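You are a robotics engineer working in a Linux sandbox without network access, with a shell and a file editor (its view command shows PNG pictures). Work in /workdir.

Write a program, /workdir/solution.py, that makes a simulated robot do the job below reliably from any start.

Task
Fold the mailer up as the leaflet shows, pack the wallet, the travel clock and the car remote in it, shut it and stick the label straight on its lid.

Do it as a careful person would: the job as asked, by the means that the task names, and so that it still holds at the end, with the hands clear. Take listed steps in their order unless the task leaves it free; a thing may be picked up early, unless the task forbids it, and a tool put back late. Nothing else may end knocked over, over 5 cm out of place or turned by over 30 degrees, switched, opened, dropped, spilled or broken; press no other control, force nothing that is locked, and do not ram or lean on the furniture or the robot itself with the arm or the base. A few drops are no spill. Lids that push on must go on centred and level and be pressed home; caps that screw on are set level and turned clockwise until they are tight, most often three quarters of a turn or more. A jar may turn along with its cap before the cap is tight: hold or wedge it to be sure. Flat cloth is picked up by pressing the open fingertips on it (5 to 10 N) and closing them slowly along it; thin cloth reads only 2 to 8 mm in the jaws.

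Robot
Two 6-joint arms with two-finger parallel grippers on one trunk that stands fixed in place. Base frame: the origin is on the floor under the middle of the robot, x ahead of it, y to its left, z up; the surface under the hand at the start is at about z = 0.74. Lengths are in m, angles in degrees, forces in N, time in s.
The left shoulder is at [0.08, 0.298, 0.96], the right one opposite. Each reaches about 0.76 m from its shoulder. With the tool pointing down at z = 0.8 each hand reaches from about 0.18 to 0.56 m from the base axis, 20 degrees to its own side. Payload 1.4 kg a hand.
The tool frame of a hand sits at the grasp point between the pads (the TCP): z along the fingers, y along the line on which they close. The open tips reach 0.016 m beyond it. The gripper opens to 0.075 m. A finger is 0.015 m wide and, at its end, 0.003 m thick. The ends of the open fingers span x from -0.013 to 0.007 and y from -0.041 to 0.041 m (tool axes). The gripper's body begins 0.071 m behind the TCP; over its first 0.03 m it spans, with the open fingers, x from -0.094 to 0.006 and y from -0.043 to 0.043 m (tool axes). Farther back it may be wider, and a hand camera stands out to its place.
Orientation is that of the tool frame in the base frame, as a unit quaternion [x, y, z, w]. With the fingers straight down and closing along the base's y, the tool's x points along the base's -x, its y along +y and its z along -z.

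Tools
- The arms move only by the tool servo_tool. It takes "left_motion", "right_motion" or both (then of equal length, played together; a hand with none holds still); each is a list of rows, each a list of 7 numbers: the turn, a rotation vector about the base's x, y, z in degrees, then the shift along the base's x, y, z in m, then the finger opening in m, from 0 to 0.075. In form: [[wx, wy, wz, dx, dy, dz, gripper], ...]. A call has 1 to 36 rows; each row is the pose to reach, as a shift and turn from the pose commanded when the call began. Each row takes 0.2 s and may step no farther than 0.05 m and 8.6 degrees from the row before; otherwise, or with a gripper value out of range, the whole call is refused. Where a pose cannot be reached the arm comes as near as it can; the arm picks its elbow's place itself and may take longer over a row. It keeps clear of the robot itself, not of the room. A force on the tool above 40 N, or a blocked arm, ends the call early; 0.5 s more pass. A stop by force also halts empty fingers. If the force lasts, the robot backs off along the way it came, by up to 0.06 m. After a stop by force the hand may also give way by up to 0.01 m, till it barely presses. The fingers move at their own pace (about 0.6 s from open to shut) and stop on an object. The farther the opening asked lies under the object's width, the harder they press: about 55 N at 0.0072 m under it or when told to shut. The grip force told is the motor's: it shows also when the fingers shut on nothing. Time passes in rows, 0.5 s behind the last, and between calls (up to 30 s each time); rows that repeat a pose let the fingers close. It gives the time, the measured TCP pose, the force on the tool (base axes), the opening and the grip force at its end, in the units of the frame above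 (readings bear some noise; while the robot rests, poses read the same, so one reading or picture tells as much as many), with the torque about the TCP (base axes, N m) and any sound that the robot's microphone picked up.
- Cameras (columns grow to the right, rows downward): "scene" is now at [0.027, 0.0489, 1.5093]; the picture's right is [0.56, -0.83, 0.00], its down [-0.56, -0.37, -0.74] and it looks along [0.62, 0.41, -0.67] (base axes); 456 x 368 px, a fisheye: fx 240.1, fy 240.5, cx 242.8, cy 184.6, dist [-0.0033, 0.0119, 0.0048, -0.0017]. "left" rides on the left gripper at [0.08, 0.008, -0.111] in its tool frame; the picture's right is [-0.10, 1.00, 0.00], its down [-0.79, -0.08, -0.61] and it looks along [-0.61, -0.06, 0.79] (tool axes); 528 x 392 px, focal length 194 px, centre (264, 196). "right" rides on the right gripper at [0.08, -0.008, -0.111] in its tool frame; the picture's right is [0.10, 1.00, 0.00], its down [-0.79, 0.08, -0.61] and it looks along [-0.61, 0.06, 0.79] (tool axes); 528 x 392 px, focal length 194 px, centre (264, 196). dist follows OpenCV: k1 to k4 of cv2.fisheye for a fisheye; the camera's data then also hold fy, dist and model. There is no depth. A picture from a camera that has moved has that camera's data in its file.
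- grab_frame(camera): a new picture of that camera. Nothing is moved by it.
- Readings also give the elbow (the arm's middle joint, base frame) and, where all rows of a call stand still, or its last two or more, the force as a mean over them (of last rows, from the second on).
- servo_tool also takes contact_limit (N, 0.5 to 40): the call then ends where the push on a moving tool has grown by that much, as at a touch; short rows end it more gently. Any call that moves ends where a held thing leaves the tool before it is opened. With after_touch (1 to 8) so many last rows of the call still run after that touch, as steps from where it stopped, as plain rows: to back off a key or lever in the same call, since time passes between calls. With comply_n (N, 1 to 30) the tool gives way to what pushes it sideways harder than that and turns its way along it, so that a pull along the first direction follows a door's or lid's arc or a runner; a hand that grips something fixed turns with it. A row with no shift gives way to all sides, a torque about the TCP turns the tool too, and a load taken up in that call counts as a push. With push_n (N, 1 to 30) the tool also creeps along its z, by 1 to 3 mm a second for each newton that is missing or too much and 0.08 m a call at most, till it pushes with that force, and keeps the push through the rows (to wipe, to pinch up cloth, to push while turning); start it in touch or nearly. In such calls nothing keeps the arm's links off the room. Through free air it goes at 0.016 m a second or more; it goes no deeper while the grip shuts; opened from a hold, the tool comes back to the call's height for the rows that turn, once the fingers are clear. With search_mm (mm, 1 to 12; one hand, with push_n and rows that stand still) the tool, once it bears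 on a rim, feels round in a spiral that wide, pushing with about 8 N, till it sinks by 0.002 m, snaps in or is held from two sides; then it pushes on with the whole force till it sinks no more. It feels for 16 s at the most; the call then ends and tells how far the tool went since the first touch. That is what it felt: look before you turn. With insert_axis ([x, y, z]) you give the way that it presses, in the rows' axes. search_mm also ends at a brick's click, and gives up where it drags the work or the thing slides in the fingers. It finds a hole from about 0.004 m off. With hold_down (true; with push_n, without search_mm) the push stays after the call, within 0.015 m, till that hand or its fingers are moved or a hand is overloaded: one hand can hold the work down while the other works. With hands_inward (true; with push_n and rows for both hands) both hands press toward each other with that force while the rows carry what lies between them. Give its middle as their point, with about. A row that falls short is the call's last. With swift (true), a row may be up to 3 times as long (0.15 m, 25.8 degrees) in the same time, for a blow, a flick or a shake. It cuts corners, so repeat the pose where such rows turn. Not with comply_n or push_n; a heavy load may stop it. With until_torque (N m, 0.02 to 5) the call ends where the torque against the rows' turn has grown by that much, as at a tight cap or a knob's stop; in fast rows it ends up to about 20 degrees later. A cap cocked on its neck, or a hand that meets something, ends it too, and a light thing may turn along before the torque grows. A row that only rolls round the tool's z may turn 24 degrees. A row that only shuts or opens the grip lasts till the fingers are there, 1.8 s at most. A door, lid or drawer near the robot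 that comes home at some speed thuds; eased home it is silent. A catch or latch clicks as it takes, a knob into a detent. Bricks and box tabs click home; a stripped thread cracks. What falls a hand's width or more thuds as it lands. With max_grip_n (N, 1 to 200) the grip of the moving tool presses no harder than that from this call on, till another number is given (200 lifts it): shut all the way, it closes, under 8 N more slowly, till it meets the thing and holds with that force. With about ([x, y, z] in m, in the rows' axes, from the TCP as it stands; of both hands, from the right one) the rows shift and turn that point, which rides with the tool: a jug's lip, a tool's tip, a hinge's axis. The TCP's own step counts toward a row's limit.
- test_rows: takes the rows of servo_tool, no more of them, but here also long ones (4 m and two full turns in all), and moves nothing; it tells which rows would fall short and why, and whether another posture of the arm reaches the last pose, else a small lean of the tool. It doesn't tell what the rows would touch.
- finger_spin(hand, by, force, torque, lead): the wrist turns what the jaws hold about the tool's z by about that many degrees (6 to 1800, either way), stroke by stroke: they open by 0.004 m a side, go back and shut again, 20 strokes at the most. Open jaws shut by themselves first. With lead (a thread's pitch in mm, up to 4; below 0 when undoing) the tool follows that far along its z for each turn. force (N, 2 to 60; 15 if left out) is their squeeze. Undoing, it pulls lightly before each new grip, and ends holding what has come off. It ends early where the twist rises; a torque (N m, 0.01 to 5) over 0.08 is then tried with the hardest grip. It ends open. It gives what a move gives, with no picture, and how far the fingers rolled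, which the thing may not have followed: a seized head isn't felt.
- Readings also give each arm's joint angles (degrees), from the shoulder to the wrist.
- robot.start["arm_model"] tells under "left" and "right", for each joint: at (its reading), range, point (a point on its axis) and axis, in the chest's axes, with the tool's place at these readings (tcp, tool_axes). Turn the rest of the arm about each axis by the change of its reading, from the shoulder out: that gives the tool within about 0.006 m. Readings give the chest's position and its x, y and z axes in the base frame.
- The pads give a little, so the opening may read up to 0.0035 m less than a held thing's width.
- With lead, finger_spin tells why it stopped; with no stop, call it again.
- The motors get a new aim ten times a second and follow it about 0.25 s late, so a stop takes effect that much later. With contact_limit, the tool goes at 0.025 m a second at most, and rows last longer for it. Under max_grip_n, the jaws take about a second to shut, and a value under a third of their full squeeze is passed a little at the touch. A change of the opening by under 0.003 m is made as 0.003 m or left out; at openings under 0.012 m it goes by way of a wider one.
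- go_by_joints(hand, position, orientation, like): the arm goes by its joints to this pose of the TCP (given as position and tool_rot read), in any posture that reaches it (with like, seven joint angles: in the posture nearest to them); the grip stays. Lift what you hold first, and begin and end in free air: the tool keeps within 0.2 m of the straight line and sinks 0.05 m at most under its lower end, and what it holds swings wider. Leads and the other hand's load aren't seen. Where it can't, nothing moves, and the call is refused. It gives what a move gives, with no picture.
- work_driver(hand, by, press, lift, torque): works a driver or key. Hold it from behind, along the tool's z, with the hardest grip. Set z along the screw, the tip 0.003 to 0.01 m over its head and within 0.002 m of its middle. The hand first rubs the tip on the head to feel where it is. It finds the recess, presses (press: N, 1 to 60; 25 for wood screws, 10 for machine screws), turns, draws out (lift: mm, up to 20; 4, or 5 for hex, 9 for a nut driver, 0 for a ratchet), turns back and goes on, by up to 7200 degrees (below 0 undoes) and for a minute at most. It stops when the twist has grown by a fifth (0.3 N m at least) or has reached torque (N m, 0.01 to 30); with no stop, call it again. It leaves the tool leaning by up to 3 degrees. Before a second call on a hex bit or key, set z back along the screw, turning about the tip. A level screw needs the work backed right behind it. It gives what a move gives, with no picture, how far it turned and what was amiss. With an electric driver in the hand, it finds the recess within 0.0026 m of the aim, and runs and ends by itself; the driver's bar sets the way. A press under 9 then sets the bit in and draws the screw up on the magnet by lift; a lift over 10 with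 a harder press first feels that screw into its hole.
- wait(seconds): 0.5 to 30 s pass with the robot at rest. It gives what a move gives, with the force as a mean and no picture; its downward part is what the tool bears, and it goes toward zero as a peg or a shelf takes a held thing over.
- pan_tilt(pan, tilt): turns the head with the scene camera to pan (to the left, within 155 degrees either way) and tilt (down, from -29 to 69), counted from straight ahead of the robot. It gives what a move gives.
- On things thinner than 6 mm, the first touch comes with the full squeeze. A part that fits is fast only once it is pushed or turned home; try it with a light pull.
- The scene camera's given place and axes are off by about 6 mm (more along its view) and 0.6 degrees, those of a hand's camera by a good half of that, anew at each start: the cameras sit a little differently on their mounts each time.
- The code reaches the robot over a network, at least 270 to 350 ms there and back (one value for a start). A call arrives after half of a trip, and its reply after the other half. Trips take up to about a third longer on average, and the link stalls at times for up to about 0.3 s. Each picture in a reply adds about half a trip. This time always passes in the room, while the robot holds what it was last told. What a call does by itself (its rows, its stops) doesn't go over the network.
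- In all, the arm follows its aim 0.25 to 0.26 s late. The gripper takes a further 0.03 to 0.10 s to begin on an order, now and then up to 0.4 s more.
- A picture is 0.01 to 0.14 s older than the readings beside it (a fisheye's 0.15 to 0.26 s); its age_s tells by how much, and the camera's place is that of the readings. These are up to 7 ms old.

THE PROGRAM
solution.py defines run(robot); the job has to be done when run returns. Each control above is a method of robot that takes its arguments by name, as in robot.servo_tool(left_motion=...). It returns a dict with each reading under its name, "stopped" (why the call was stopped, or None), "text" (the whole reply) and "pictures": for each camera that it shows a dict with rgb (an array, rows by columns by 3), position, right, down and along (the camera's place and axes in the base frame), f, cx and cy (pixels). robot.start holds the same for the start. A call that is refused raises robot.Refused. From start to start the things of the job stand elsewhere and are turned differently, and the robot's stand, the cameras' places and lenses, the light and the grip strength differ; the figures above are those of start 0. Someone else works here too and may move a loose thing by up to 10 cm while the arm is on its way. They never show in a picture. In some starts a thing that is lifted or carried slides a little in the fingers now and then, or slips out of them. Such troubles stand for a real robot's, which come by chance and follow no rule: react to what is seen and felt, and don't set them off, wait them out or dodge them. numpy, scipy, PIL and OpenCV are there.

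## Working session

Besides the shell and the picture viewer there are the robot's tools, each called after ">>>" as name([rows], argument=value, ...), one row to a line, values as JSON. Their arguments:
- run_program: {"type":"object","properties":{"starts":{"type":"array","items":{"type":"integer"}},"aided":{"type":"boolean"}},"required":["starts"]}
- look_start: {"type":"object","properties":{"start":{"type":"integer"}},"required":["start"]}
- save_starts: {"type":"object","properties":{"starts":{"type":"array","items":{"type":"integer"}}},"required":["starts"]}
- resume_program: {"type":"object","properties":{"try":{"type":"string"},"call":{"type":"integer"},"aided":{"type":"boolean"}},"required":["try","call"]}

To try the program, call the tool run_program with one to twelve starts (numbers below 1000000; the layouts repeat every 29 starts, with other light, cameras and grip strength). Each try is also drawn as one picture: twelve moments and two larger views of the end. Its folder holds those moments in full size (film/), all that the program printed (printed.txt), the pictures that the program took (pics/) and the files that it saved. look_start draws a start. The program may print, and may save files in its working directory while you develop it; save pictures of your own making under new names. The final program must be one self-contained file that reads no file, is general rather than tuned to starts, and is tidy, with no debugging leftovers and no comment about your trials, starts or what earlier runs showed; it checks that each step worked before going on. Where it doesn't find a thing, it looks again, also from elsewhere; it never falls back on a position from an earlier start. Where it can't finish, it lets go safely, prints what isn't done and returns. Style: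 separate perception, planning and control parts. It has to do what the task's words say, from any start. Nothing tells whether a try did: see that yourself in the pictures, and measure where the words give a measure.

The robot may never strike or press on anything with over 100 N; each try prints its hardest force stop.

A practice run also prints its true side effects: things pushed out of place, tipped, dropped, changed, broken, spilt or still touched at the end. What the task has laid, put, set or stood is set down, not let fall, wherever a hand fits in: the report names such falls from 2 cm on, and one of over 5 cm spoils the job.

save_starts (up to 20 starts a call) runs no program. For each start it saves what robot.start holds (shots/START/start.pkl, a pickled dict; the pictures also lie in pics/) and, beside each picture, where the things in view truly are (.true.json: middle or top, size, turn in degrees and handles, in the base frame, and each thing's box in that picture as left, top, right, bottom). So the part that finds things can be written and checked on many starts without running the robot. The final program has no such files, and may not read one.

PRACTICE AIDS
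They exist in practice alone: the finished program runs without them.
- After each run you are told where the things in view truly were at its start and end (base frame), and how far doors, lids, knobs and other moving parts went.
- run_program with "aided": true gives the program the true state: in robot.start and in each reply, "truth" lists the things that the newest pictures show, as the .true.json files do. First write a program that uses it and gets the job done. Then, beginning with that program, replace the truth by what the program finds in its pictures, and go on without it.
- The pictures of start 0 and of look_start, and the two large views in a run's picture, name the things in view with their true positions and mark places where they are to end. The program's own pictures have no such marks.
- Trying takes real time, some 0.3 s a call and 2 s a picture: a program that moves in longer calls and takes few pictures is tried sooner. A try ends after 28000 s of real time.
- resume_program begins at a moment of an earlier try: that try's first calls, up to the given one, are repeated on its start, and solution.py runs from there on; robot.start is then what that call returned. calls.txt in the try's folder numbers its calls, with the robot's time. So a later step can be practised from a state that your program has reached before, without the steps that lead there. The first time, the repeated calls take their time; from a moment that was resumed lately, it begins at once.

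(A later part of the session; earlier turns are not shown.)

```bash
cd /workdir; cat dev/geo.py dev/clear.py dev/kin.py dev/flatfit.py dev/harness.py dev/util.py dev/dry.py; cat dev/res.sh dev/r.sh
```

```text
"""articulated mailer and clearance checks (mm, box frame)"""
import numpy as np
from kin import *
from harness import orient, mat, rv
from clear import armparts, pair, handparts
def mirror(P): return [(-x,y) for x,y in P[::-1]]
def rect(x0,x1,y0,y1): return [(x0,y0),(x1,y0),(x1,y1),(x0,y1)]
EAR=[(95,52.5),(140.6,57),(140.6,102.5),(115.6,117.2),(95,118.7)]
WING=[(87,123),(110,128.2),(120,134.2),(130.3,142.2),(140.6,152.3),(149.6,163.5),(149.6,186.9),(87,209)]
# name: parent, hinge point, axis, outline
PAN={'base':(None,None,None,rect(-98,98,-49,49)),
 'fw':('base',(0,-49),(-1,0),rect(-95,95,-120.7,-49)),
 'bw':('base',(0,49),(1,0),rect(-95,95,49,120)),
 'l':('bw',(0,120),(1,0),rect(-87,87,120,215)),
 'tf':('l',(0,215),(1,0),[(-83,215),(83,215),(83,260),(77,274.5),(63,280.5),(-63,280.5),(-77,274.5),(-83,260)])}
for k,s in (('r',1),('l',-1)):
    m=(lambda P:P) if s>0 else mirror
    PAN[k+'fe']=('fw',(95*s,0),(0,-s),m([(x,-y) for x,y in EAR[::-1]]))
    PAN[k+'be']=('bw',(95*s,0),(0,-s),m(EAR))
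    PAN[k+'lw']=('l',(87*s,0),(0,-s),m(WING))
    PAN[k+'ow']=('base',(98*s,0),(0,-s),m(rect(98,170,-51,51)))
    PAN[k+'wt']=(k+'ow',(170*s,0),(0,-s),m(rect(170,176,-47,47)))
    PAN[k+'iw']=(k+'wt',(176*s,0),(0,-s),m([(176,-47),(246.2,-43.6),(249,0),(246.2,43.6),(176,47)]))
def frames(ang,R0=np.eye(3),t0=np.zeros(3)):
    F={}
    for k,(par,h,ax,_) in PAN.items():
        if par is None: F[k]=(R0,t0); continue
        R=mat(np.array([*ax,0.])*D(ang.get(k,0))); h=np.array([*h,1.5]); Rp,tp=F[par]; F[k]=(Rp@R,Rp@(h-R@h)+tp)
    return F
def on(ang,k,x,y,z=1.5):
    R,t=frames(ang)[k]; return R@[x,y,z]+t
EDG={}
for k,v in PAN.items():
    P=np.array(v[3],float); d=np.roll(P,-1,0)-P; n=np.stack([d[:,1],-d[:,0]],1); n/=np.linalg.norm(n,axis=1,keepdims=True); EDG[k]=(n,(n*P).sum(1))
def pdist(F,k,P):
    R,t=F[k]; Q=(P-t)@R; n,c=EDG[k]; a=(Q[:,:2]@n.T-c).max(1); b=abs(Q[:,2]-1.5)-1.5
    return np.hypot(np.maximum(a,0),np.maximum(b,0))
class Scene:
    def __init__(s,box): s.box=np.array(box,float); s.M=rz(D(box[2])); s.c=np.array([box[0],box[1],0.74])
    def arm(s,h,p,tilt,az,yaw,g=0,side=0,px=0,pz=16,F=None):
        R=rz(D(s.box[2]+90))@(orient(tilt,az,yaw) if np.isscalar(tilt) else tilt); tip=s.M@np.array(p)/1000+s.c
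        a,m=ik(h,tip-R@np.array([px,side*g/2,pz])/1000,R); A=armparts(h,a,g/1000)
        return dict(h=h,a=a,m=m,parts=A,tip=tip)
    def vsbox(s,A,F,skip=(),near=22):
        best=(99,'','')
        for part,P in A['parts'].items():
            if part in('upper',): continue
            Q=(P-s.c)@s.M*1000; far=np.linalg.norm(P-A['tip'],axis=1)*1000>near
            if part[0]=='f' and part!='fore': far=((P-A['tip'])@fk(A['h'],A['a'])[1][:,2])<-near/1000
            if far.any(): best=min(best,(Q[far,2].min(),part,'table'))
            for k in F:
                q=Q[far] if k in skip else Q
                if len(q): best=min(best,(pdist(F,k,q).min(),part,k))
        return best
def plat(A):
    best=(99,'')
    for k,P in A['parts'].items():
        if k=='upper': continue
        front=0.14 if k=='cam' else 0.165
        d=np.linalg.norm(np.maximum(0,np.maximum(P-[front,0.45,0.89],[-1,-0.45,0.8]-P)),axis=1).min()*1000; best=min(best,(d,k))
    return best
def fmt(t): return '%.0f'%t[0]+':'+'/'.join(t[1:])
def draw(S,arms,F,views=((-60,25),(0,89),(0,5),(-90,5)),size=400):
    import cv2
    out=[]
    for az,el in views:
        V=(rz(D(az))@rx(-D(el))); im=np.full((size,size,3),255,np.uint8); sc=size/620
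        def pr(Q): X=(np.asarray(Q,float)-[0,30,90])@V; return np.stack([size/2+sc*X[...,0],size/2-sc*X[...,2]],-1)
        for A,c in zip(arms,((220,120,120),(120,120,220))):
            for P in A['parts'].values():
                u=pr((P-S.c)@S.M*1000).astype(int); u=u[((u>=0)&(u<size)).all(1)]; im[u[:,1],u[:,0]]=c
        for k,(R,t) in F.items():
            cv2.polylines(im,[(pr(np.array([(x,y,1.5) for x,y in PAN[k][3]])@R.T+t)*8).astype(np.int32)],True,(0,0,0),1,cv2.LINE_AA,3)
        out.append(im)
    return np.hstack(out)
def ori(fwd,side,yaw,head=0):
    """yaw about the vertical, then leaning to the right by side, then tips forward by fwd, then turned by head"""
    return rz(D(head))@ry(-D(fwd))@rx(D(side))@rz(D(yaw))@DOWN
def check(boxes,steps):
    """steps: (tag, frames, [(hand, p, R, g, side, pz, skip)...])"""
    for tag,F,hands in steps:
        worst={}
        for box in boxes:
            S=Scene(box); A=[S.arm(h,p,R,0,0,g,sd,0,pz) for h,p,R,g,sd,pz,_ in hands]
            def put(k,v): worst[k]=min(worst.get(k,(1e9,)),v)
            for a,hh in zip(A,hands):
                lim=np.minimum(a['a']-LO,HI-a['a']); j=lim.argmin()
                put(a['h'][0]+'m',(np.degrees(a['m']),'J%d'%(j+1) if lim[j]<=a['m']+1e-9 else 'far')); put(a['h'][0]+'p',plat(a)); put(a['h'][0]+'b',S.vsbox(a,F,hh[6],28))
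            if len(A)>1: put('aa',pair(A[0]['parts'],A[1]['parts']))
        print(tag,*[k+'='+fmt(v) for k,v in worst.items() if v[0]<(40 if k!='aa' else 100)])
import numpy as np
from scipy.spatial import cKDTree
from kin import *
def boxpts(lo,hi,step=8):
    g=[np.linspace(a,b,max(2,int(np.ceil((b-a)/step))+1)) for a,b in zip(lo,hi)]
    P=np.stack(np.meshgrid(*g,indexing='ij'),-1).reshape(-1,3); return P[((P==lo)|(P==hi)).any(1)]
def cyl(a,b,r,step=10):
    a,b=np.array(a,float),np.array(b,float); L=np.linalg.norm(b-a); t=(b-a)/L; u=np.cross(t,[0,1,0.01]); u/=np.linalg.norm(u); v=np.cross(t,u)
    n=max(4,int(2*np.pi*r/step)); an=np.arange(n)*2*np.pi/n; ring=np.outer(np.cos(an),u)+np.outer(np.sin(an),v)
    return np.concatenate([a+t*s+r*ring for s in np.linspace(0,L,max(2,int(L/step)+1))]+[e+r*0.5*ring for e in (a,b)])
def finger():
    P=[]
    for s,x0,x1,t in zip(S:=np.arange(0,77,4.),np.interp(S,[0,56,68,76],[-7,-52,-95,-95]),np.interp(S,[0,76],[6,10]),np.interp(S,[0,20,40,55,66,76],[3,7,12,18,25,25])):
        for x in np.linspace(x0,x1,max(3,int((x1-x0)/6))): P+=[(x,0,16-s),(x,t,16-s)]
    return np.array(P)
FING=finger()
def handparts(h,g):
    g=g*1000; s=SIDE[h]
    return {'f+':FING+[0,g/2,0],'f-':FING*[1,-1,1]-[0,g/2,0],'rail':boxpts([-94,-43,-86],[8,43,-60]),'motor':np.r_[cyl([-44,0,-86],[-44,0,-192],28),boxpts([-92,-18,-106],[-72,18,-86])],
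      'cam':np.r_[cyl([-20,0,-116],[80,8*s,-116],4),boxpts([70,8*s-12,-128],[96,8*s+12,-104])]}
def armparts(h,a,g):
    p,T,P,A=chain(h,a); out={k:v/1000@T.T+p for k,v in handparts(h,g).items()}
    R4=rz(a[0])@ry(a[1]+a[2]+a[3]); R3=rz(a[0])@ry(a[1]+a[2])
    out['j5']=cyl([-95,0,0],[-25,0,0],29)/1000@R4.T+P[4]
    out['j4']=np.r_[cyl([0,-35,0],[0.1,35,0],32),cyl([-10,0,0],[-60,0,60],25)]/1000@R4.T+P[3]
    out['fore']=cyl([-60,0,0],[-60,0,245],32,15)/1000@R3.T+P[2]
    out['upper']=cyl(P[1]*1000,P[2]*1000,40,20)/1000
    return out
def pair(pa,pb):
    na=[k for k in pa for _ in pa[k]]; nb=[k for k in pb for _ in pb[k]]
    d,j=cKDTree(np.concatenate(list(pb.values()))).query(np.concatenate(list(pa.values())),distance_upper_bound=0.08); i=d.argmin()
    return (d[i]*1000,na[i],nb[j[i]]) if np.isfinite(d[i]) else (80,'','')
def platform(pa):
    best=(80,'')
    for k,P in pa.items():
        if k=='upper': continue
        d=np.linalg.norm(np.maximum(0,np.maximum(P-[0.14,0.45,0.89],[-1,-0.45,0.8]-P)),axis=1).min()*1000; best=min(best,(d,k))
    return best
import numpy as np
from scipy.spatial.transform import Rotation as Rot
SIDE={'left':1,'right':-1}
def rx(a): c,s=np.cos(a),np.sin(a); return np.array([[1,0,0],[0,c,-s],[0,s,c]])
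def ry(a): c,s=np.cos(a),np.sin(a); return np.array([[c,0,s],[0,1,0],[-s,0,c]])
def rz(a): c,s=np.cos(a),np.sin(a); return np.array([[c,-s,0],[s,c,0],[0,0,1]])
D=np.radians
UP=0.264; FORE=np.array([-0.06,0,0.245]); WR=0.074; TOOL=np.array([0.0443,0,0.1662])
LO=D([-148,-88,2,-88,-88,-118]); HI=D([148,118,175,88,88,118])
def joints(hand,q):
    s=SIDE[hand]; return D([-s*q[0],q[1],q[3],q[4],-s*(q[5]-90),-s*q[6]])
def chain(hand,a):
    R=rz(a[0]); p0=np.array([0.06,0.3*SIDE[hand],0.96]); P=[p0]; A=[R[:,2]]
    p=p0+R@[0.02,0,0]; P.append(p); A.append(R[:,1]); R=R@ry(a[1])
    p=p+R@[0,0,UP]; P.append(p); A.append(R[:,1]); R=R@ry(a[2])
    p=p+R@FORE; P.append(p); A.append(R[:,1]); R=R@ry(a[3])
    p=p+R@[0,0,WR]; P.append(p); A.append(R[:,0]); R=R@rx(a[4])
    P.append(p); A.append(R[:,2]); R=R@rz(a[5])
    return p+R@TOOL,R,np.array(P),np.array(A)
def fk(hand,a): return chain(hand,a)[:2]
def ik(hand,p,R):
    w=np.asarray(p)-R@TOOL-[0.06,0.3*SIDE[hand],0.96]
    a0=np.arctan2(w[1],w[0]); M=rz(-a0)@R
    a4=-np.arcsin(np.clip(M[1,2],-1,1)); th=np.arctan2(M[0,2],M[2,2])%(2*np.pi); a5=np.arctan2(M[1,0],M[1,1])
    u=np.hypot(w[0],w[1])-0.02-WR*np.sin(th); v=w[2]-WR*np.cos(th)
    L=np.linalg.norm(FORE); d=np.hypot(u,v); c=(d*d-UP*UP-L*L)/(2*UP*L)
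    e=np.arccos(np.clip(c,-1,1)); a1=np.arctan2(u,v)-np.arctan2(L*np.sin(e),UP+L*np.cos(e)); a2=e+np.arctan2(0.06,0.245)
    a=np.array([a0,a1,a2,th-a1-a2,a4,a5])
    margin=min(np.min(a-LO),np.min(HI-a),(UP+L-d)*10)
    return a,margin
DOWN=np.diag([-1.,1,-1])
import numpy as np, cv2
from scipy.ndimage import map_coordinates
from scipy.optimize import least_squares
from kin import *
from util import *
def mat(v): return Rot.from_rotvec(v).as_matrix()
def rv(R): return Rot.from_matrix(R).as_rotvec()
HALF=[(12,-120.7),(95,-120.7),None,(97,-118.7),(115.6,-117.2),(140.6,-102.5),(140.6,-57),None,(145,-50.9),(170,-50.9),None,(173,-46.7),(246.2,-43.6),(246.2,-12),None,(246.2,12),(246.2,43.6),(173,46.7),None,(170,50.9),(145,50.9),None,(140.6,57),(140.6,102.5),(115.6,117.2),None,(110,128.2),(120,134.2),(130.3,142.2),(140.6,152.3),(149.6,163.5),(149.6,186.9),(90,208.2),None,(83,218),(83,258),None,(62,280.5),(0,280.5)]
def samples(half=HALF,step=4):
    P=[];N=[]
    for a,b in zip(half,half[1:]):
        if a is None or b is None: continue
        a=np.array(a,float);b=np.array(b,float);L=np.linalg.norm(b-a);n=max(1,int(L/step)); t=(b-a)/L
        for i in range(n):
            p=a+(b-a)*(i+.5)/n
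            for s in (1,-1): P.append([s*p[0],p[1],3]); N.append([s*t[1],-t[0],0])
    return np.array(P)/1000,np.array(N)
def proj(R,o,K,P):
    X=(P-o)@R; z=np.maximum(X[:,2],1e-3); x=X[:,:2]/z[:,None]; r2=(x**2).sum(1,keepdims=True)
    return K[0]*x*(1+K[3]*r2)+K[1:3]
def edges(rgb,R,o,K,P,N,rad):
    f=rgb.astype(np.float32); g=cv2.GaussianBlur(f[...,0]-0.6*f[...,2],(0,0),0.7); ch=cv2.GaussianBlur(np.log((f[...,0]+5)/(f[...,2]+5)),(0,0),1.0)
    T=np.cross(N,[0,0,1]); u=proj(R,o,K,P); t=proj(R,o,K,P+T*1e-4)-u; n=np.stack([t[:,1],-t[:,0]],1); n/=np.linalg.norm(n,axis=1,keepdims=True)+1e-12
    n*=np.sign(((proj(R,o,K,P+N*1e-4)-u)*n).sum(1))[:,None]
    s=np.arange(-rad-4,rad+4.01,0.5); Q=u[:,None]+n[:,None]*s[None,:,None]
    G=map_coordinates(g,[Q[...,1],Q[...,0]],order=1,cval=np.nan); C=map_coordinates(ch,[Q[...,1],Q[...,0]],order=1,cval=np.nan)
    d=G[:,6:-10]-G[:,10:-6]; ok=(C[:,:-16]>0.25)&(C[:,16:]<-0.12)
    d=np.nan_to_num(d); sc=np.where(ok,d,0); k=np.clip(sc.argmax(1),1,d.shape[1]-2); i=np.arange(len(P))
    a,b,c=d[i,k-1],d[i,k],d[i,k+1]; off=s[8:-8][k]+0.5*np.clip(0.5*(a-c)/np.minimum(a-2*b+c,-1e-6),-1,1)
    good=(sc[i,k]>8)&(((P-o)@R)[:,2]>0.02)
    return good,u+n*off[:,None],n
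def fitpose(rgb,R,o,K,P,N,rads=(25,15,8,4,3,2)):
    for rad in rads:
        good,q,n=edges(rgb,R,o,K,P,N,rad)
        def res(x): return np.r_[((proj(mat(x[:3])@R,o+x[3:],K,P[good])-q[good])*n[good]).sum(1),x*3]
        x=least_squares(res,np.zeros(6),loss='cauchy',f_scale=rad/5).x; r=res(x)[:-6]
        R=mat(x[:3])@R; o=o+x[3:]
    return R,o,good,q,n,r
import numpy as np, pickle, time, traceback
from scipy.spatial.transform import Rotation as Rot
from kin import *
class Rec:
    def __init__(s,robot):
        s.r=robot; s.start=robot.start; s.Refused=robot.Refused; s.log=[('start',{},robot.start)]
    def __getattr__(s,n):
        f=getattr(s.r,n)
        def g(**k):
            r=f(**k); s.log.append((n,k,r)); return r
        return g
    def dump(s): pickle.dump(s.log,open('log.pkl','wb'))
def rv(R): return Rot.from_matrix(R).as_rotvec()
def mat(v): return Rot.from_rotvec(v).as_matrix()
def orient(tilt,az,yaw):
    """tool down, turned by yaw about the vertical, then tipped by tilt so that the tips point toward azimuth az"""
    ax=np.array([np.sin(D(az)),-np.cos(D(az)),0]); return mat(ax*D(tilt))@rz(D(yaw))@DOWN
import numpy as np, cv2, pickle, json
from scipy.spatial.transform import Rotation as Rot
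def load(s): return pickle.load(open(f'/workdir/shots/{s}/start.pkl','rb'))
def truth(s):
    T={}
    for c in ['scene','left','right']:
        for t in json.load(open(f'/workdir/shots/{s}/pics/000_{c}.true.json'))['things']: T[t['name']]=t
    return T
def camR(p):
    R=np.array([p['right'],p['down'],p['along']],float).T
    u,_,v=np.linalg.svd(R); return u@v
def project(p,P):
    P=np.asarray(P,float); X=(P-np.asarray(p['position']))@camR(p)
    if p.get('model')=='fisheye':
        r=np.hypot(X[...,0],X[...,1]); th=np.arctan2(r,X[...,2]); k=p['dist']
        d=th*(1+k[0]*th**2+k[1]*th**4+k[2]*th**6+k[3]*th**8)/np.maximum(r,1e-9)
        return np.stack([p['f']*d*X[...,0]+p['cx'],p['fy']*d*X[...,1]+p['cy']],-1)
    z=np.maximum(X[...,2],1e-6)
    return np.stack([p['f']*X[...,0]/z+p['cx'],p['f']*X[...,1]/z+p['cy']],-1)
def ray(p,uv):
    uv=np.asarray(uv,float)
    x=(uv[...,0]-p['cx'])/p['f']; y=(uv[...,1]-p['cy'])/p.get('fy',p['f'])
    if p.get('model')=='fisheye':
        d=np.hypot(x,y); th=d.copy(); k=p['dist']
        for _ in range(10): th=d/(1+k[0]*th**2+k[1]*th**4+k[2]*th**6+k[3]*th**8)
        s=np.sin(th)/np.maximum(d,1e-9); v=np.stack([x*s,y*s,np.cos(th)],-1)
    else: v=np.stack([x,y,np.ones_like(x)],-1)
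    return v@camR(p).T
def onplane(p,uv,z):
    v=ray(p,uv); o=np.asarray(p['position']); return o+v*((z-o[2])/v[...,2])[...,None]
def topview(p,z=0.741,x0=0.05,x1=0.95,y0=-0.75,y1=0.75,res=0.002):
    xs=np.arange(x1,x0,-res); ys=np.arange(y1,y0,-res)
    X,Y=np.meshgrid(xs,ys,indexing='ij'); uv=project(p,np.stack([X,Y,np.full_like(X,z)],-1)).astype(np.float32)
    return cv2.remap(p['rgb'],uv[...,0],uv[...,1],cv2.INTER_CUBIC)
import sys; sys.path.insert(0,'/workdir/dev'); sys.path.insert(0,'/workdir')
import lib3, solution
for box in eval(sys.argv[1]) if len(sys.argv)>1 else [(0.388,0.004,-81),(0.40,0.0,-90),(0.40,0.13,-90),(0.46,0.0,-90),(0.46,0.1,-90)]:
    print(box); lib3.DRY[0]=box; solution.run(None)
cd /workdir; rm -f v/a.png; python3 dev/show.py last "${1:-0:20}" ${2:-4} ${3:-0.75} 2>&1 >/dev/null | tail -1
cd /workdir; cut -c1-200 $(ls -d runs/* | tail -1)/printed.txt
```

```bash
cd /workdir; python3 dev/t7.py; for r in 046 047 050 052; do echo "=== $r"; cat runs/${r}_start11/solution.py; cat runs/${r}_start11/printed.txt; done; cat runs/063_start11/printed.txt
```

```text
0 | box 0.41 0.15   22 | wal 0.37 0.54  -57 | clo 0.54 0.52  -55 | rem 0.41 -0.11   50 | fee 0.49 -0.23  -90 | lab 0.44 -0.23  -90
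1 | box 0.45 0.01 -132 | wal 0.36 0.34   89 | clo 0.30 0.17   55 | rem 0.41 -0.28   38 | lab 0.35 -0.43  -96
2 | box 0.38 -0.07  -39 | wal 0.31 0.39   -1 | clo 0.52 0.28    6 | rem 0.26 -0.52  117 | fee 0.51 -0.44  -96 | lab 0.46 -0.44  -96
3 | box 0.45 -0.03  -96 | wal 0.26 0.14  173 | clo 0.27 0.35  132 | rem 0.36 -0.31  -38 | fee 0.37 -0.48 -105 | lab 0.33 -0.47 -105
4 | box 0.42 0.05  -88 | wal 0.52 0.45  -65 | clo 0.35 0.42   59 | rem 0.62 -0.16 -148 | lab 0.57 -0.28 -111
5 | box 0.32 0.00 -100 | wal 0.36 0.36  103 | clo 0.50 0.35  -82 | rem 0.57 -0.24   64 | fee 0.44 -0.43  -80 | lab 0.39 -0.44  -80
6 | box 0.42 0.17   79 | wal 0.37 0.44  -65 | clo 0.53 0.55    0 | rem 0.35 -0.23 -124 | lab 0.58 -0.20 -108
7 | box 0.26 0.12 -111 | wal 0.24 0.49   13 | clo 0.44 0.46   -3 | rem 0.38 -0.25    9 | lab 0.51 -0.17  -53
8 | box 0.55 0.13  106 | wal 0.49 0.42  128 | clo 0.61 0.42 -116 | rem 0.49 -0.43  -71 | lab 0.65 -0.34  -76
9 | box 0.45 0.13 -113 | wal 0.49 0.51  -95 | rem 0.48 -0.15  127 | lab 0.70 -0.30  -85
10 | box 0.25 0.03  -95 | wal 0.55 0.19  -36 | clo 0.42 0.30   70 | rem 0.63 -0.19  124 | fee 0.46 -0.45  -55 | lab 0.42 -0.48  -55
11 | box 0.39 0.00  -81 | wal 0.40 0.49  153 | clo 0.33 0.33   50 | rem 0.54 -0.20   34 | fee 0.42 -0.37 -106 | lab 0.38 -0.35 -106
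12 | box 0.39 0.19  -98 | wal 0.46 0.49  -46 | clo 0.61 0.61  142 | rem 0.65 -0.07 -148 | fee 0.57 -0.25  -95 | lab 0.52 -0.25  -95
13 | box 0.46 0.05  -88 | wal 0.49 0.46  -73 | clo 0.69 0.40 -104 | rem 0.73 -0.08    8 | fee 0.54 -0.33  -71 | lab 0.50 -0.34  -71
14 | box 0.24 -0.05  -95 | wal 0.43 0.17   71 | clo 0.52 0.32 -165 | rem 0.40 -0.30   11 | lab 0.52 -0.36  -98
15 | box 0.35 0.01  -93 | wal 0.24 0.21 -102 | clo 0.32 0.44 -124 | rem 0.22 -0.34   77 | lab 0.51 -0.27  -85
16 | box 0.41 0.09  -86 | wal 0.63 0.44   55 | clo 0.52 0.36  -49 | rem 0.75 -0.09  118 | lab 0.55 -0.31  -91
17 | box 0.30 0.03  -88 | wal 0.48 0.28   39 | clo 0.34 0.45  133 | rem 0.38 -0.31 -167 | lab 0.54 -0.19 -105
18 | box 0.21 0.17  -82 | wal 0.34 0.56 -147 | clo 0.36 0.43  148 | rem 0.24 -0.20  115 | fee 0.43 -0.28  -89 | lab 0.38 -0.28  -89
19 | box 0.38 0.05  -81 | wal 0.55 0.34 -153 | clo 0.51 0.45  123 | rem 0.54 -0.14   -5 | fee 0.44 -0.33  -87 | lab 0.39 -0.33  -87
20 | box 0.43 0.17  -84 | wal 0.55 0.39   -3 | clo 0.63 0.58  -27 | rem 0.38 -0.13 -120 | lab 0.56 -0.14 -106
21 | box 0.47 0.10  -88 | wal 0.32 0.35  119 | clo 0.51 0.48  170 | rem 0.39 -0.24   50 | lab 0.57 -0.33  -94
22 | box 0.43 0.08 -119 | wal 0.29 0.39   62 | clo 0.41 0.42   62 | rem 0.27 -0.22  132 | lab 0.57 -0.32  -54
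23 | box 0.38 0.20  -90 | wal 0.33 0.57    2 | clo 0.48 0.48   43 | rem 0.24 -0.16   33 | lab 0.47 -0.27  -67
24 | box 0.37 0.12 -120 | wal 0.51 0.49  130 | clo 0.59 0.37   86 | rem 0.57 -0.09   52 | lab 0.61 -0.21 -125
25 | box 0.50 0.10   -3 | wal 0.36 0.41   67 | clo 0.50 0.56  -80 | rem 0.46 -0.11   41 | fee 0.50 -0.39  -92 | lab 0.46 -0.39  -92
26 | box 0.46 0.09 -136 | wal 0.37 0.34   91 | clo 0.46 0.41  -40 | rem 0.38 -0.20  -41
27 | box 0.39 0.13 -117 | wal 0.44 0.48 -125 | clo 0.58 0.39  -90 | rem 0.66 -0.06 -139 | fee 0.63 -0.25 -101 | lab 0.58 -0.24 -101
28 | box 0.34 0.06 -127 | wal 0.56 0.19  -97 | clo 0.41 0.38   45 | rem 0.40 -0.26 -104 | lab 0.54 -0.42 -120
=== 046
import sys; sys.path.insert(0,'/workdir/dev')
from lib4 import *
def run(robot):
    b=Bot(robot); b.load('/workdir/runs/005_start11/cal.pkl'); R,L=Side(b,1),Side(b,-1)
    try:
        prise(R); b.retrue(); b.goto(l=L.P([100,0,140],10,0,0)); b.goto(l=L.P([256,0,100],10,0,0)); b.goto(r=R.P([100,0,160],10,0,0)); b.st('swap','')
        prise(L); b.retrue(); b.goto(r=R.P([60,0,150],10,20,0)); b.goto(r=R.P([240,0,130],0,30,0,30)); b.st('both',''); b.save('iw')
    finally: b.r.dump()
p40 riw=22 rwt=15 [0 0 2] 0 0
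peak riw=95 rwt=6 [0 0 1] 0 0
rest riw=48 rwt=1 [0 0 1] 0 0
swap riw=48 rwt=1 [0 0 2] 0 0
p40 liw=23 lwt=15 [0 0 2] 0 0
peak liw=91 lwt=9 [0 0 2] 0 0
rest liw=46 lwt=3 [0 0 1] 0 0
both liw=46 lwt=3 riw=48 rwt=1 [0 0 2] 0 0
CHECKPOINT iw 48
=== 047
import sys; sys.path.insert(0,'/workdir/dev')
from lib4 import *
def run(robot):
    b=Bot(robot); b.load('/workdir/runs/046_start11/iw.pkl'); R,L=Side(b,1),Side(b,-1)
    def both(*ks,v=0.01,hold=2): b.move(v,hold,l=[grip(L,**k) for k in ks],r=[grip(R,**k) for k in ks])
    try:
        b.goto(l=grip(L,50,g=30,r=110),r=grip(R,50,g=30,r=110))
        both(dict(a=50,g=30)); both(dict(a=50),hold=4); b.st('pinch')
        both(*[dict(a=a,fz=2) for a in range(55,91,5)]); b.st('90')
        both(dict(lift=10)); b.box=np.array([0.40,0.03,D(-90)]); both(dict(lift=10),dict(lift=0)); b.st('moved')
        both(dict(g=12),hold=3); both(dict(g=12,fw=-25)); both(dict(fw=-25),hold=4); b.st('regrip'); b.look('l')
        for a0,a1 in((0,20),(20,50),(50,80)):
            both(*[dict(fw=-25,tilt=t,dy=t*.4,fz=5) for t in range(a0+5,a1+1,5)]); b.st('t%d'%a1)
        b.look('scene'); wait(b,3)
        both(*[dict(fw=-25,tilt=t,dy=t*.4,fz=2) for t in range(75,-1,-5)]); b.st('flat')
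        both(dict(g=12,fw=-25),hold=3); both(dict(g=12,fw=45)); both(dict(fw=45),hold=4); b.st('regrip')
        b.box[0]=0.35
        both(dict(fw=45))
        for a0,a1 in((0,20),(20,50),(50,75)):
            both(*[dict(fw=45,tilt=-t,dy=-t*.6,fz=5) for t in range(a0+5,a1+1,5)]); b.st('t%d'%a1)
        b.look('scene'); wait(b,3)
        both(*[dict(fw=45,tilt=-t,dy=-t*.6,fz=2) for t in range(70,-1,-5)]); b.st('flat'); b.look('scene'); b.save('bent')
    finally: b.r.dump()
pinch l [-205   -2   38] [0 1 1] r [205  -2  39] [ 0 -1  0] liw=47 lwt=2 riw=48 rwt=1 [0 0 2] 0 0
90 l [-174   -1   50] [-2 -3  3] r [174   1  50] [ 0 -1  2] liw=82 lwt=8 riw=84 rwt=5 [0 3 2] 0 0
moved l [-175   -2   50] [ 0 -1  2] r [176   0  51] [0 0 2] liw=80 lwt=9 riw=83 rwt=7 [2 1 2] 1 0
regrip l [-175    0   50] [0 0 0] r [175  -1  51] [ 1 -4  1] liw=77 low=3 lwt=10 riw=79 row=4 rwt=7 [ 0 12  2] 0 0
t20 l [-174  -14   54] [1 3 0] r [176 -17  54] [-2  4  0] liw=81 low=-2 lwt=10 riw=82 row=1 rwt=7 [ 1  4 16] 0 11
t50 l [-174  -41   64] [1 3 0] r [176 -44  62] [-2  3  1] liw=86 low=-7 lwt=10 riw=88 row=-6 rwt=7 [  1 -12  45] 0 40
t80 l [-175  -65   50] [ 0 -1  5] r [176 -67  48] [ 1 -1  7] liw=88 low=-6 lwt=7 riw=89 row=-6 rwt=6 [  1 -31  50] -1 69
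flat l [-175    3   52] [-1 -4  3] r [176   3  49] [ 1 -5  2] liw=84 lwt=7 riw=86 rwt=4 [ 1 11  8] 0 7
regrip l [-174   -2   48] [0 1 0] r [174  -2  49] [-1  1  0] liw=74 low=7 lwt=9 riw=77 row=7 rwt=7 [  0 -22   2] 0 0
t20 l [-175    0   56] [ 0 -2  1] r [176   2  57] [ 0 -3  1] liw=82 low=-1 lwt=9 riw=83 rwt=6 [  0 -31  29] 0 21
t50 l [-176   24   62] [ 0 -3  1] r [176  26  62] [ 0 -2  1] liw=80 low=1 lwt=9 riw=82 row=2 rwt=6 [  0 -16  51] 0 49
t75 l [-175   44   48] [-1 -5  2] r [175  45  47] [ 1 -3  1] liw=79 low=3 lwt=9 riw=81 row=2 rwt=6 [ 0  0 54] 0 73
flat l [-174   -7   44] [0 0 1] r [175  -6  45] [0 0 1] liw=77 low=4 lwt=9 rbe=1 riw=79 row=4 rwt=6 [  0 -27   3] 0 1
CHECKPOINT bent 75
=== 050
import sys; sys.path.insert(0,'/workdir/dev')
from lib4 import *
def run(robot):
    b=Bot(robot); b.load('/workdir/runs/047_start11/bent.pkl'); R,L=Side(b,1),Side(b,-1); b.box=np.array([.35,.03,D(-90)])
    def both(*ks,v=0.01,hold=2): b.move(v,hold,l=[grip(L,**k) for k in ks],r=[grip(R,**k) for k in ks])
    try:
        b.box[0]=0.435; both(dict(fw=45,lift=3),dict(fw=45),dict(fw=45,a=72,fz=2)); b.st('moved')
        b.move(l=[grip(L,72,45,g=12)],hold=3); b.retrue(); b.move(l=[grip(L,72,g=12)]); b.move(l=[grip(L,72)],hold=4)
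        b.move(l=[grip(L,72,fz=12)]); b.move(r=[grip(R,72,45,g=30),grip(R,55,20,g=30),grip(R,55,g=30,r=130)],hold=3); b.st('anchor')
        b.exp=dict(fw=40,bw=35,liw=72,riw=50); b.skip=('liw',)
        b.goto(r=R.P([60,-130,130],20,15,90)); b.goto(r=R.P([-50,-125,70],18,15,90)); b.move(r=[front(R,40,0,off=15),front(R,40,0)]); b.st('at front'); b.skip=('liw','fw')
        for a0,a1 in((40,90),(90,145)):
            sweep(b,'fw',a0,a1,bw=35,liw=72,riw=50); b.move(0.006,r=[front(R,a) for a in range(a0+5,a1+1,5)]); b.st('fw%d'%a1)
        b.exp=None; wait(b,8); b.st('held')
        b.move(r=[front(R,a,0) for a in range(140,69,-10)]); b.st('fw rest'); b.look('l')
        b.exp=dict(fw=88,bw=35,liw=72,riw=50); b.skip=('liw','tf')
        b.move(0.03,r=[R.P([-50,-90,130],20,15,90)]); b.goto(r=R.P([170,60,200],20,30,90,50)); b.goto(r=back(R,35,0,x=110,off=20)); b.st('to back')
        b.move(r=[back(R,35,0,off=20),back(R,35,0)]); b.st('at back'); b.look('l','r')
        for a0,a1 in((35,65),(65,100),(100,145)):
            sweep(b,'bw',a0,a1,fw=88,liw=72,riw=50); b.move(0.012,r=[back(R,a) for a in range(a0+5,a1+1,5)]); b.st('bw%d'%a1)
        b.exp=None; b.look('l'); wait(b,8); b.st('held')
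        b.move(0.015,r=[back(R,a,0) for a in range(140,84,-5)]+[back(R,85,0,off=20),back(R,85,0,x=170,off=20)]); b.st('bw rest'); b.look('l','r','scene'); b.save('walls')
    finally: b.r.dump()
moved l [-190   -2   44] [1 1 1] r [186  -7  44] [-2  0  2] bw=31 fw=41 liw=59 low=4 lwt=6 riw=68 row=2 rwt=3 [ -5 -27   5] 1 2
anchor l [-191    0   42] [ 0  0 10] r [249  -1 109] [-1 -2  0] bw=31 fw=41 liw=71 riw=49 [0 0 2] 0 0
at front l [-190    0   42] [ 0  1 10] r [ -50 -107   33] [ 3 -2  1] bw=31 fw=41 liw=71 [0 0 2] 0 0
fw90 l [-190    0   42] [ 0  0 10] r [-48 -54  61] [ 3 -5  1] bw=31 fw=85 liw=71 [0 2 2] 0 0
fw145 l [-190    0   42] [ 0  0 10] r [-49  -7  42] [ 3 -6  6] bw=31 fw=137 lfe=-3 liw=71 rfe=-3 [0 2 2] 0 0
held l [-190    0   42] [ 0  0 10] r [-49  -7  41] [ 2 -4  4] bw=31 fw=138 lfe=-4 liw=71 rfe=-4 [0 2 2] 0 0
fw rest l [-190    0   42] [ 0  0 10] r [-48 -78  53] [-2  1  0] bw=31 fw=81 liw=71 [0 2 2] 0 0
to back l [-190    0   42] [1 0 9] r [ 97 194 128] [ 1 -4  1] bw=31 fw=81 liw=71 [0 2 2] 0 0
at back l [-190    0   42] [ 0  0 10] r [ 63 213  94] [-1  7 -1] bw=33 fw=81 liw=71 [0 2 2] 0 0
bw65 l [-190    0   42] [ 0  0 10] r [ 62 140 170] [-1  6  0] bw=60 fw=81 l=5 liw=71 low=2 [0 2 8] 0 3
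bw100 l [-190    0   42] [ 0  1 10] r [ 63  17 188] [1 2 0] bw=96 fw=81 l=7 liw=71 low=3 tf=2 [0 1 7] 0 3
bw145 l [-190    0   42] [ 0  1 10] r [  63 -106  112] [1 1 3] bw=137 fw=81 l=12 lbe=-3 liw=71 tf=2 [0 1 2] 0 0
held l [-190    0   42] [ 0  0 10] r [  63 -107  112] [1 1 2] bw=137 fw=81 l=12 lbe=-4 liw=71 tf=2 [0 1 2] 0 0
bw rest l [-190    0   42] [ 0  0 10] r [170  80 194] [-1 -3 -1] bw=79 fw=81 liw=71 riw=49 [0 1 2] 0 0
CHECKPOINT walls 104
=== 052
import sys; sys.path.insert(0,'/workdir/dev')
from lib4 import *
def run(robot):
    b=Bot(robot); b.load('/workdir/runs/050_start11/walls.pkl'); R,L=Side(b,1),Side(b,-1)
    try:
        st=dict(fw=81,bw=79,liw=72,riw=50); b.skip=('liw','rbe')
        b.goto(r=R.P([215,90,100],0,55,0)); b.move(0.02,r=[ear(R,'b',0,79,off=20,r=60),ear(R,'b',0,79,off=12)])
        b.move(0.005,r=[ear(R,'b',a,79) for a in range(5,150,5)])
        wait(b,5); b.move(r=[ear(R,'b',a,79,0) for a in range(140,69,-10)]+[ear(R,'b',70,79,0,v=100,off=10)]); b.st('rest','r')
        st.update(rbe=88,bw=60); b.exp=st; b.skip=('liw','rfe')
        b.goto(r=ear(R,'f',0,81,v=100,off=15)); b.move(r=[ear(R,'f',0,81,off=12)]); b.st('at fe','r'); b.exp=None
        b.move(0.005,r=[ear(R,'f',a,81) for a in range(5,150,5)]); b.st('fe','r')
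        wait(b,5); b.move(r=[ear(R,'f',a,81,0) for a in range(140,69,-10)]+[ear(R,'f',70,81,0,v=100,off=10)]); b.st('rest','r')
        st.update(rfe=88,fw=60); b.exp=st; b.skip=('liw','fw','tf')
        b.goto(r=R.P([50,-115,120],18,15,90)); b.move(r=[front(R,55,0,50,off=10)]); b.exp=None; b.move(r=[front(R,a,1,50) for a in range(55,101,5)]); b.st('fw','r')
        b.move(0.02,r=[front(R,70,0,50),R.P([50,-95,130],18,15,90)]); b.st('rest','r'); st['fw']=80; b.exp=st
        b.goto(r=R.P([200,60,200],20,40,90,50)); b.goto(r=back(R,55,0,x=120,off=10)); b.move(r=[back(R,55,0,off=10)]); b.exp=None
        b.move(0.015,r=[back(R,a) for a in range(60,101,5)]); b.st('bw','r'); b.move(0.015,r=[back(R,a,0) for a in range(95,79,-5)]+[back(R,80,0,off=20),back(R,80,0,x=170,off=20)]); b.st('rest','r')
        b.retrue(); st['bw']=79; b.exp=st; b.skip=('liw','riw'); b.goto(r=R.P([230,20,170],10,40,30,30)); b.goto(r=side(R,0,50,30,r=110)); b.move(r=[side(R,0,50,30)]); b.move(r=[side(R,0,50)],hold=4); b.st('pinch','r'); b.look('l'); b.save('pinch')
        b.exp=None
        b.move(r=[side(R,0,a) for a in range(55,91,5)]); b.st('iw','r')
        for a0,a1 in((0,20),(20,45),(45,70)):
            b.move(r=[side(R,a,min(90,120-a),n=3) for a in range(a0+5,a1+1,5)]); b.st('ow%d'%a1,'r')
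        b.look('l'); b.move(r=[side(R,a,50) for a in range(65,34,-5)]); b.move(r=[side(R,35,50,30)],hold=4); b.move(r=[side(R,35,50,30,r=110)]); b.st('rest','r'); b.look('l','r'); b.save('raised')
    finally: b.r.dump()
rest r [124  40 106] [ 0 -1 -2] bw=59 fw=81 liw=71 rbe=83 riw=49 [ 1 -1  2] 0 0
at fe r [133 -74  31] [ 0 -1  2] bw=59 fw=81 liw=71 rbe=83 riw=49 [ 1 -1  2] 0 0
fe r [ 66 -47  41] [1 0 2] bw=59 fw=61 liw=71 rbe=83 rfe=155 [1 0 2] 0 0
rest r [122 -34 105] [-1  1 -2] bw=59 fw=65 liw=71 rbe=83 rfe=91 riw=49 [1 0 2] 0 0
fw r [ 52 -42  60] [ 2 -5  1] bw=59 fw=93 liw=71 rbe=83 rfe=91 [1 4 2] 1 0
rest r [ 51 -96 131] [ 1  0 -2] bw=59 fw=81 liw=71 rbe=83 rfe=91 [1 2 2] 0 0
bw r [ 61  18 189] [-1  4  0] bw=93 fw=81 l=10 liw=71 rfe=91 [1 0 2] 0 0
rest r [170  89 187] [-1  3  0] bw=80 fw=81 liw=71 rbe=83 riw=49 [1 0 2] 0 0
pinch r [206  -1  38] [0 0 1] bw=80 fw=81 liw=71 rbe=83 rfe=91 riw=49 [0 0 2] 0 0
CHECKPOINT pinch 129
iw r [175   0  51] [ 1 -3  2] bw=79 fw=81 liw=71 rbe=83 rfe=91 riw=84 [0 1 2] 0 0
ow20 r [152  -1  73] [ 5 -3  1] bw=79 fw=81 liw=71 rbe=83 rfe=91 riw=87 row=14 [0 1 4] 0 1
ow45 r [129  -1  94] [ 4 -2  0] bw=79 fw=81 liw=71 rbe=83 rfe=91 riw=74 row=40 [0 1 2] 0 0
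ow70 r [104  -2 113] [ 4 -2  1] bw=79 fw=81 liw=71 rbe=83 rfe=91 riw=54 row=64 [0 1 2] 0 0
rest r [171   0 156] [ 0  0 -1] bw=79 fw=81 liw=71 rbe=83 riw=50 [0 1 2] 0 0
CHECKPOINT raised 139
free bw=79 fw=81 liw=47 lwt=4 riw=49 [ 0 -1  1] 0 0
anchor l [-39 -49  32] [-2 -3 17] bw=78 fw=90 liw=47 lwt=4 [2 1 1] 0 0
at be r [132  92  34] [ 1 -2  2] bw=78 fw=90 riw=49 [0 0 2] 0 0
be r [63 47 50] [ 2 -1  1] bw=57 fw=90 rbe=140 [0 0 1] 0 0
rest r [117  37 105] [-1  0 -2] bw=59 fw=90 rbe=81 riw=49 [0 0 1] 0 0
fe r [ 64 -29  41] [1 0 2] bw=59 fw=90 rbe=81 rfe=158 riw=49 [0 0 2] 0 0
rest r [118 -17 102] [-1  1 -2] bw=59 fw=90 rbe=81 rfe=92 riw=49 [0 0 1] 0 0
NOTE the left forearm leant on something, up to 7 N 
bw r [ 67  42 193] [ 0  9 -1] bw=90 fw=90 lwt=4 tf=2 [ 4 -2  2] -2 1
NOTE the left forearm leant on something, up to 6 N 
rest r [172  87 187] [ 0  1 -1] bw=79 fw=90 lwt=4 rfe=92 [ 4 -2  2] -2 0
pinch r [205  -1  38] [1 1 1] bw=79 fw=90 rbe=81 rfe=92 riw=49 [0 0 2] 0 0
ow25 r [146   0  77] [ 3 -1  0] bw=79 fw=90 rbe=81 rfe=92 riw=84 row=24 rwt=8 [0 0 2] 0 0
NOTE the right forearm leant on something, up to 7 N 
ow r [116   0 112] [ 8 -3 -1] bw=79 fw=90 rbe=81 rfe=92 riw=56 row=56 rwt=4 [0 0 2] 0 0
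NOTE the right forearm leant on something, up to 5 N 
rest r [171   0 156] [-1  0 -1] bw=77 fw=90 lwt=4 rbe=81 riw=50 [-1  1  2] 1 0
CHECKPOINT raisedR 136
near r [203   6  99] [  5 -15  21] bw=77 fw=90 lwt=4 rfe=92 riw=50 row=26 [-1  1  2] 1 0
over r [111   5  83] [2 0 0] bw=77 fw=90 rbe=81 rfe=92 riw=98 row=44 rwt=9 [-1  1  2] 1 0
caught r [108   5  87] [ 0  0 -3] bw=77 fw=90 rbe=81 rfe=92 riw=95 row=48 rwt=7 [-1  1  2] 1 0
up r [47  8 81] [ 4 -2  3] bw=76 fw=90 rbe=90 rfe=92 riw=86 row=90 [-1  1  1] 1 0
STOP stopped in row 16 (right hand): the held thing left the tool
165 r [76 14 44] [ 2 -1  6] bw=76 fw=89 rbe=90 rfe=92 riw=128 row=90 [0 2 1] 1 0
STOP stopped in row 5 (right hand): the held thing left the tool;
16 r [ 93 -38  92] [ 0 -4  3] bw=76 fw=89 rbe=90 rfe=91 riw=123 row=90 [0 3 1] 1 0
shut r [ 93 -35  83] [ 1 -3  4] bw=76 fw=89 rbe=90 rfe=90 riw=122 row=90 [0 3 1] 1 0
z76 f3 r [ 94 -33  77] [ 1 -2  5] bw=76 fw=89 rbe=90 rfe=90 riw=120 row=90 [0 3 1] 1 0
z75 f14 r [ 94 -34  70] [ 0 -2 15] bw=76 fw=89 rbe=90 rfe=90 riw=118 row=90 [0 3 1] 1 0
z75 f22 r [ 95 -36  69] [ 0 -2 23] bw=76 fw=89 rbe=90 rfe=90 riw=116 row=90 [0 3 1] 1 0
z75 f30 r [ 97 -40  63] [-1  1 28] bw=76 fw=89 rbe=90 rfe=90 riw=115 row=90 [0 3 2] 1 0
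open r [ 95 -40  62] [-2 -1 27] bw=76 fw=89 rbe=89 rfe=89 riw=101 row=89 [0 3 1] 1 0
rest r [ 96 -33 158] [ 1  0 -2] bw=76 fw=89 rbe=81 rfe=89 riw=73 row=52 [0 3 2] 1 0
CHECKPOINT rolledR 155Traceback (most recent call last):
  File "/workdir/dev/t7.py", line 15, in <module>
    print(T['label'],T['label feeder'],T.keys())
                     ~^^^^^^^^^^^^^^^^
KeyError: 'label feeder'
```

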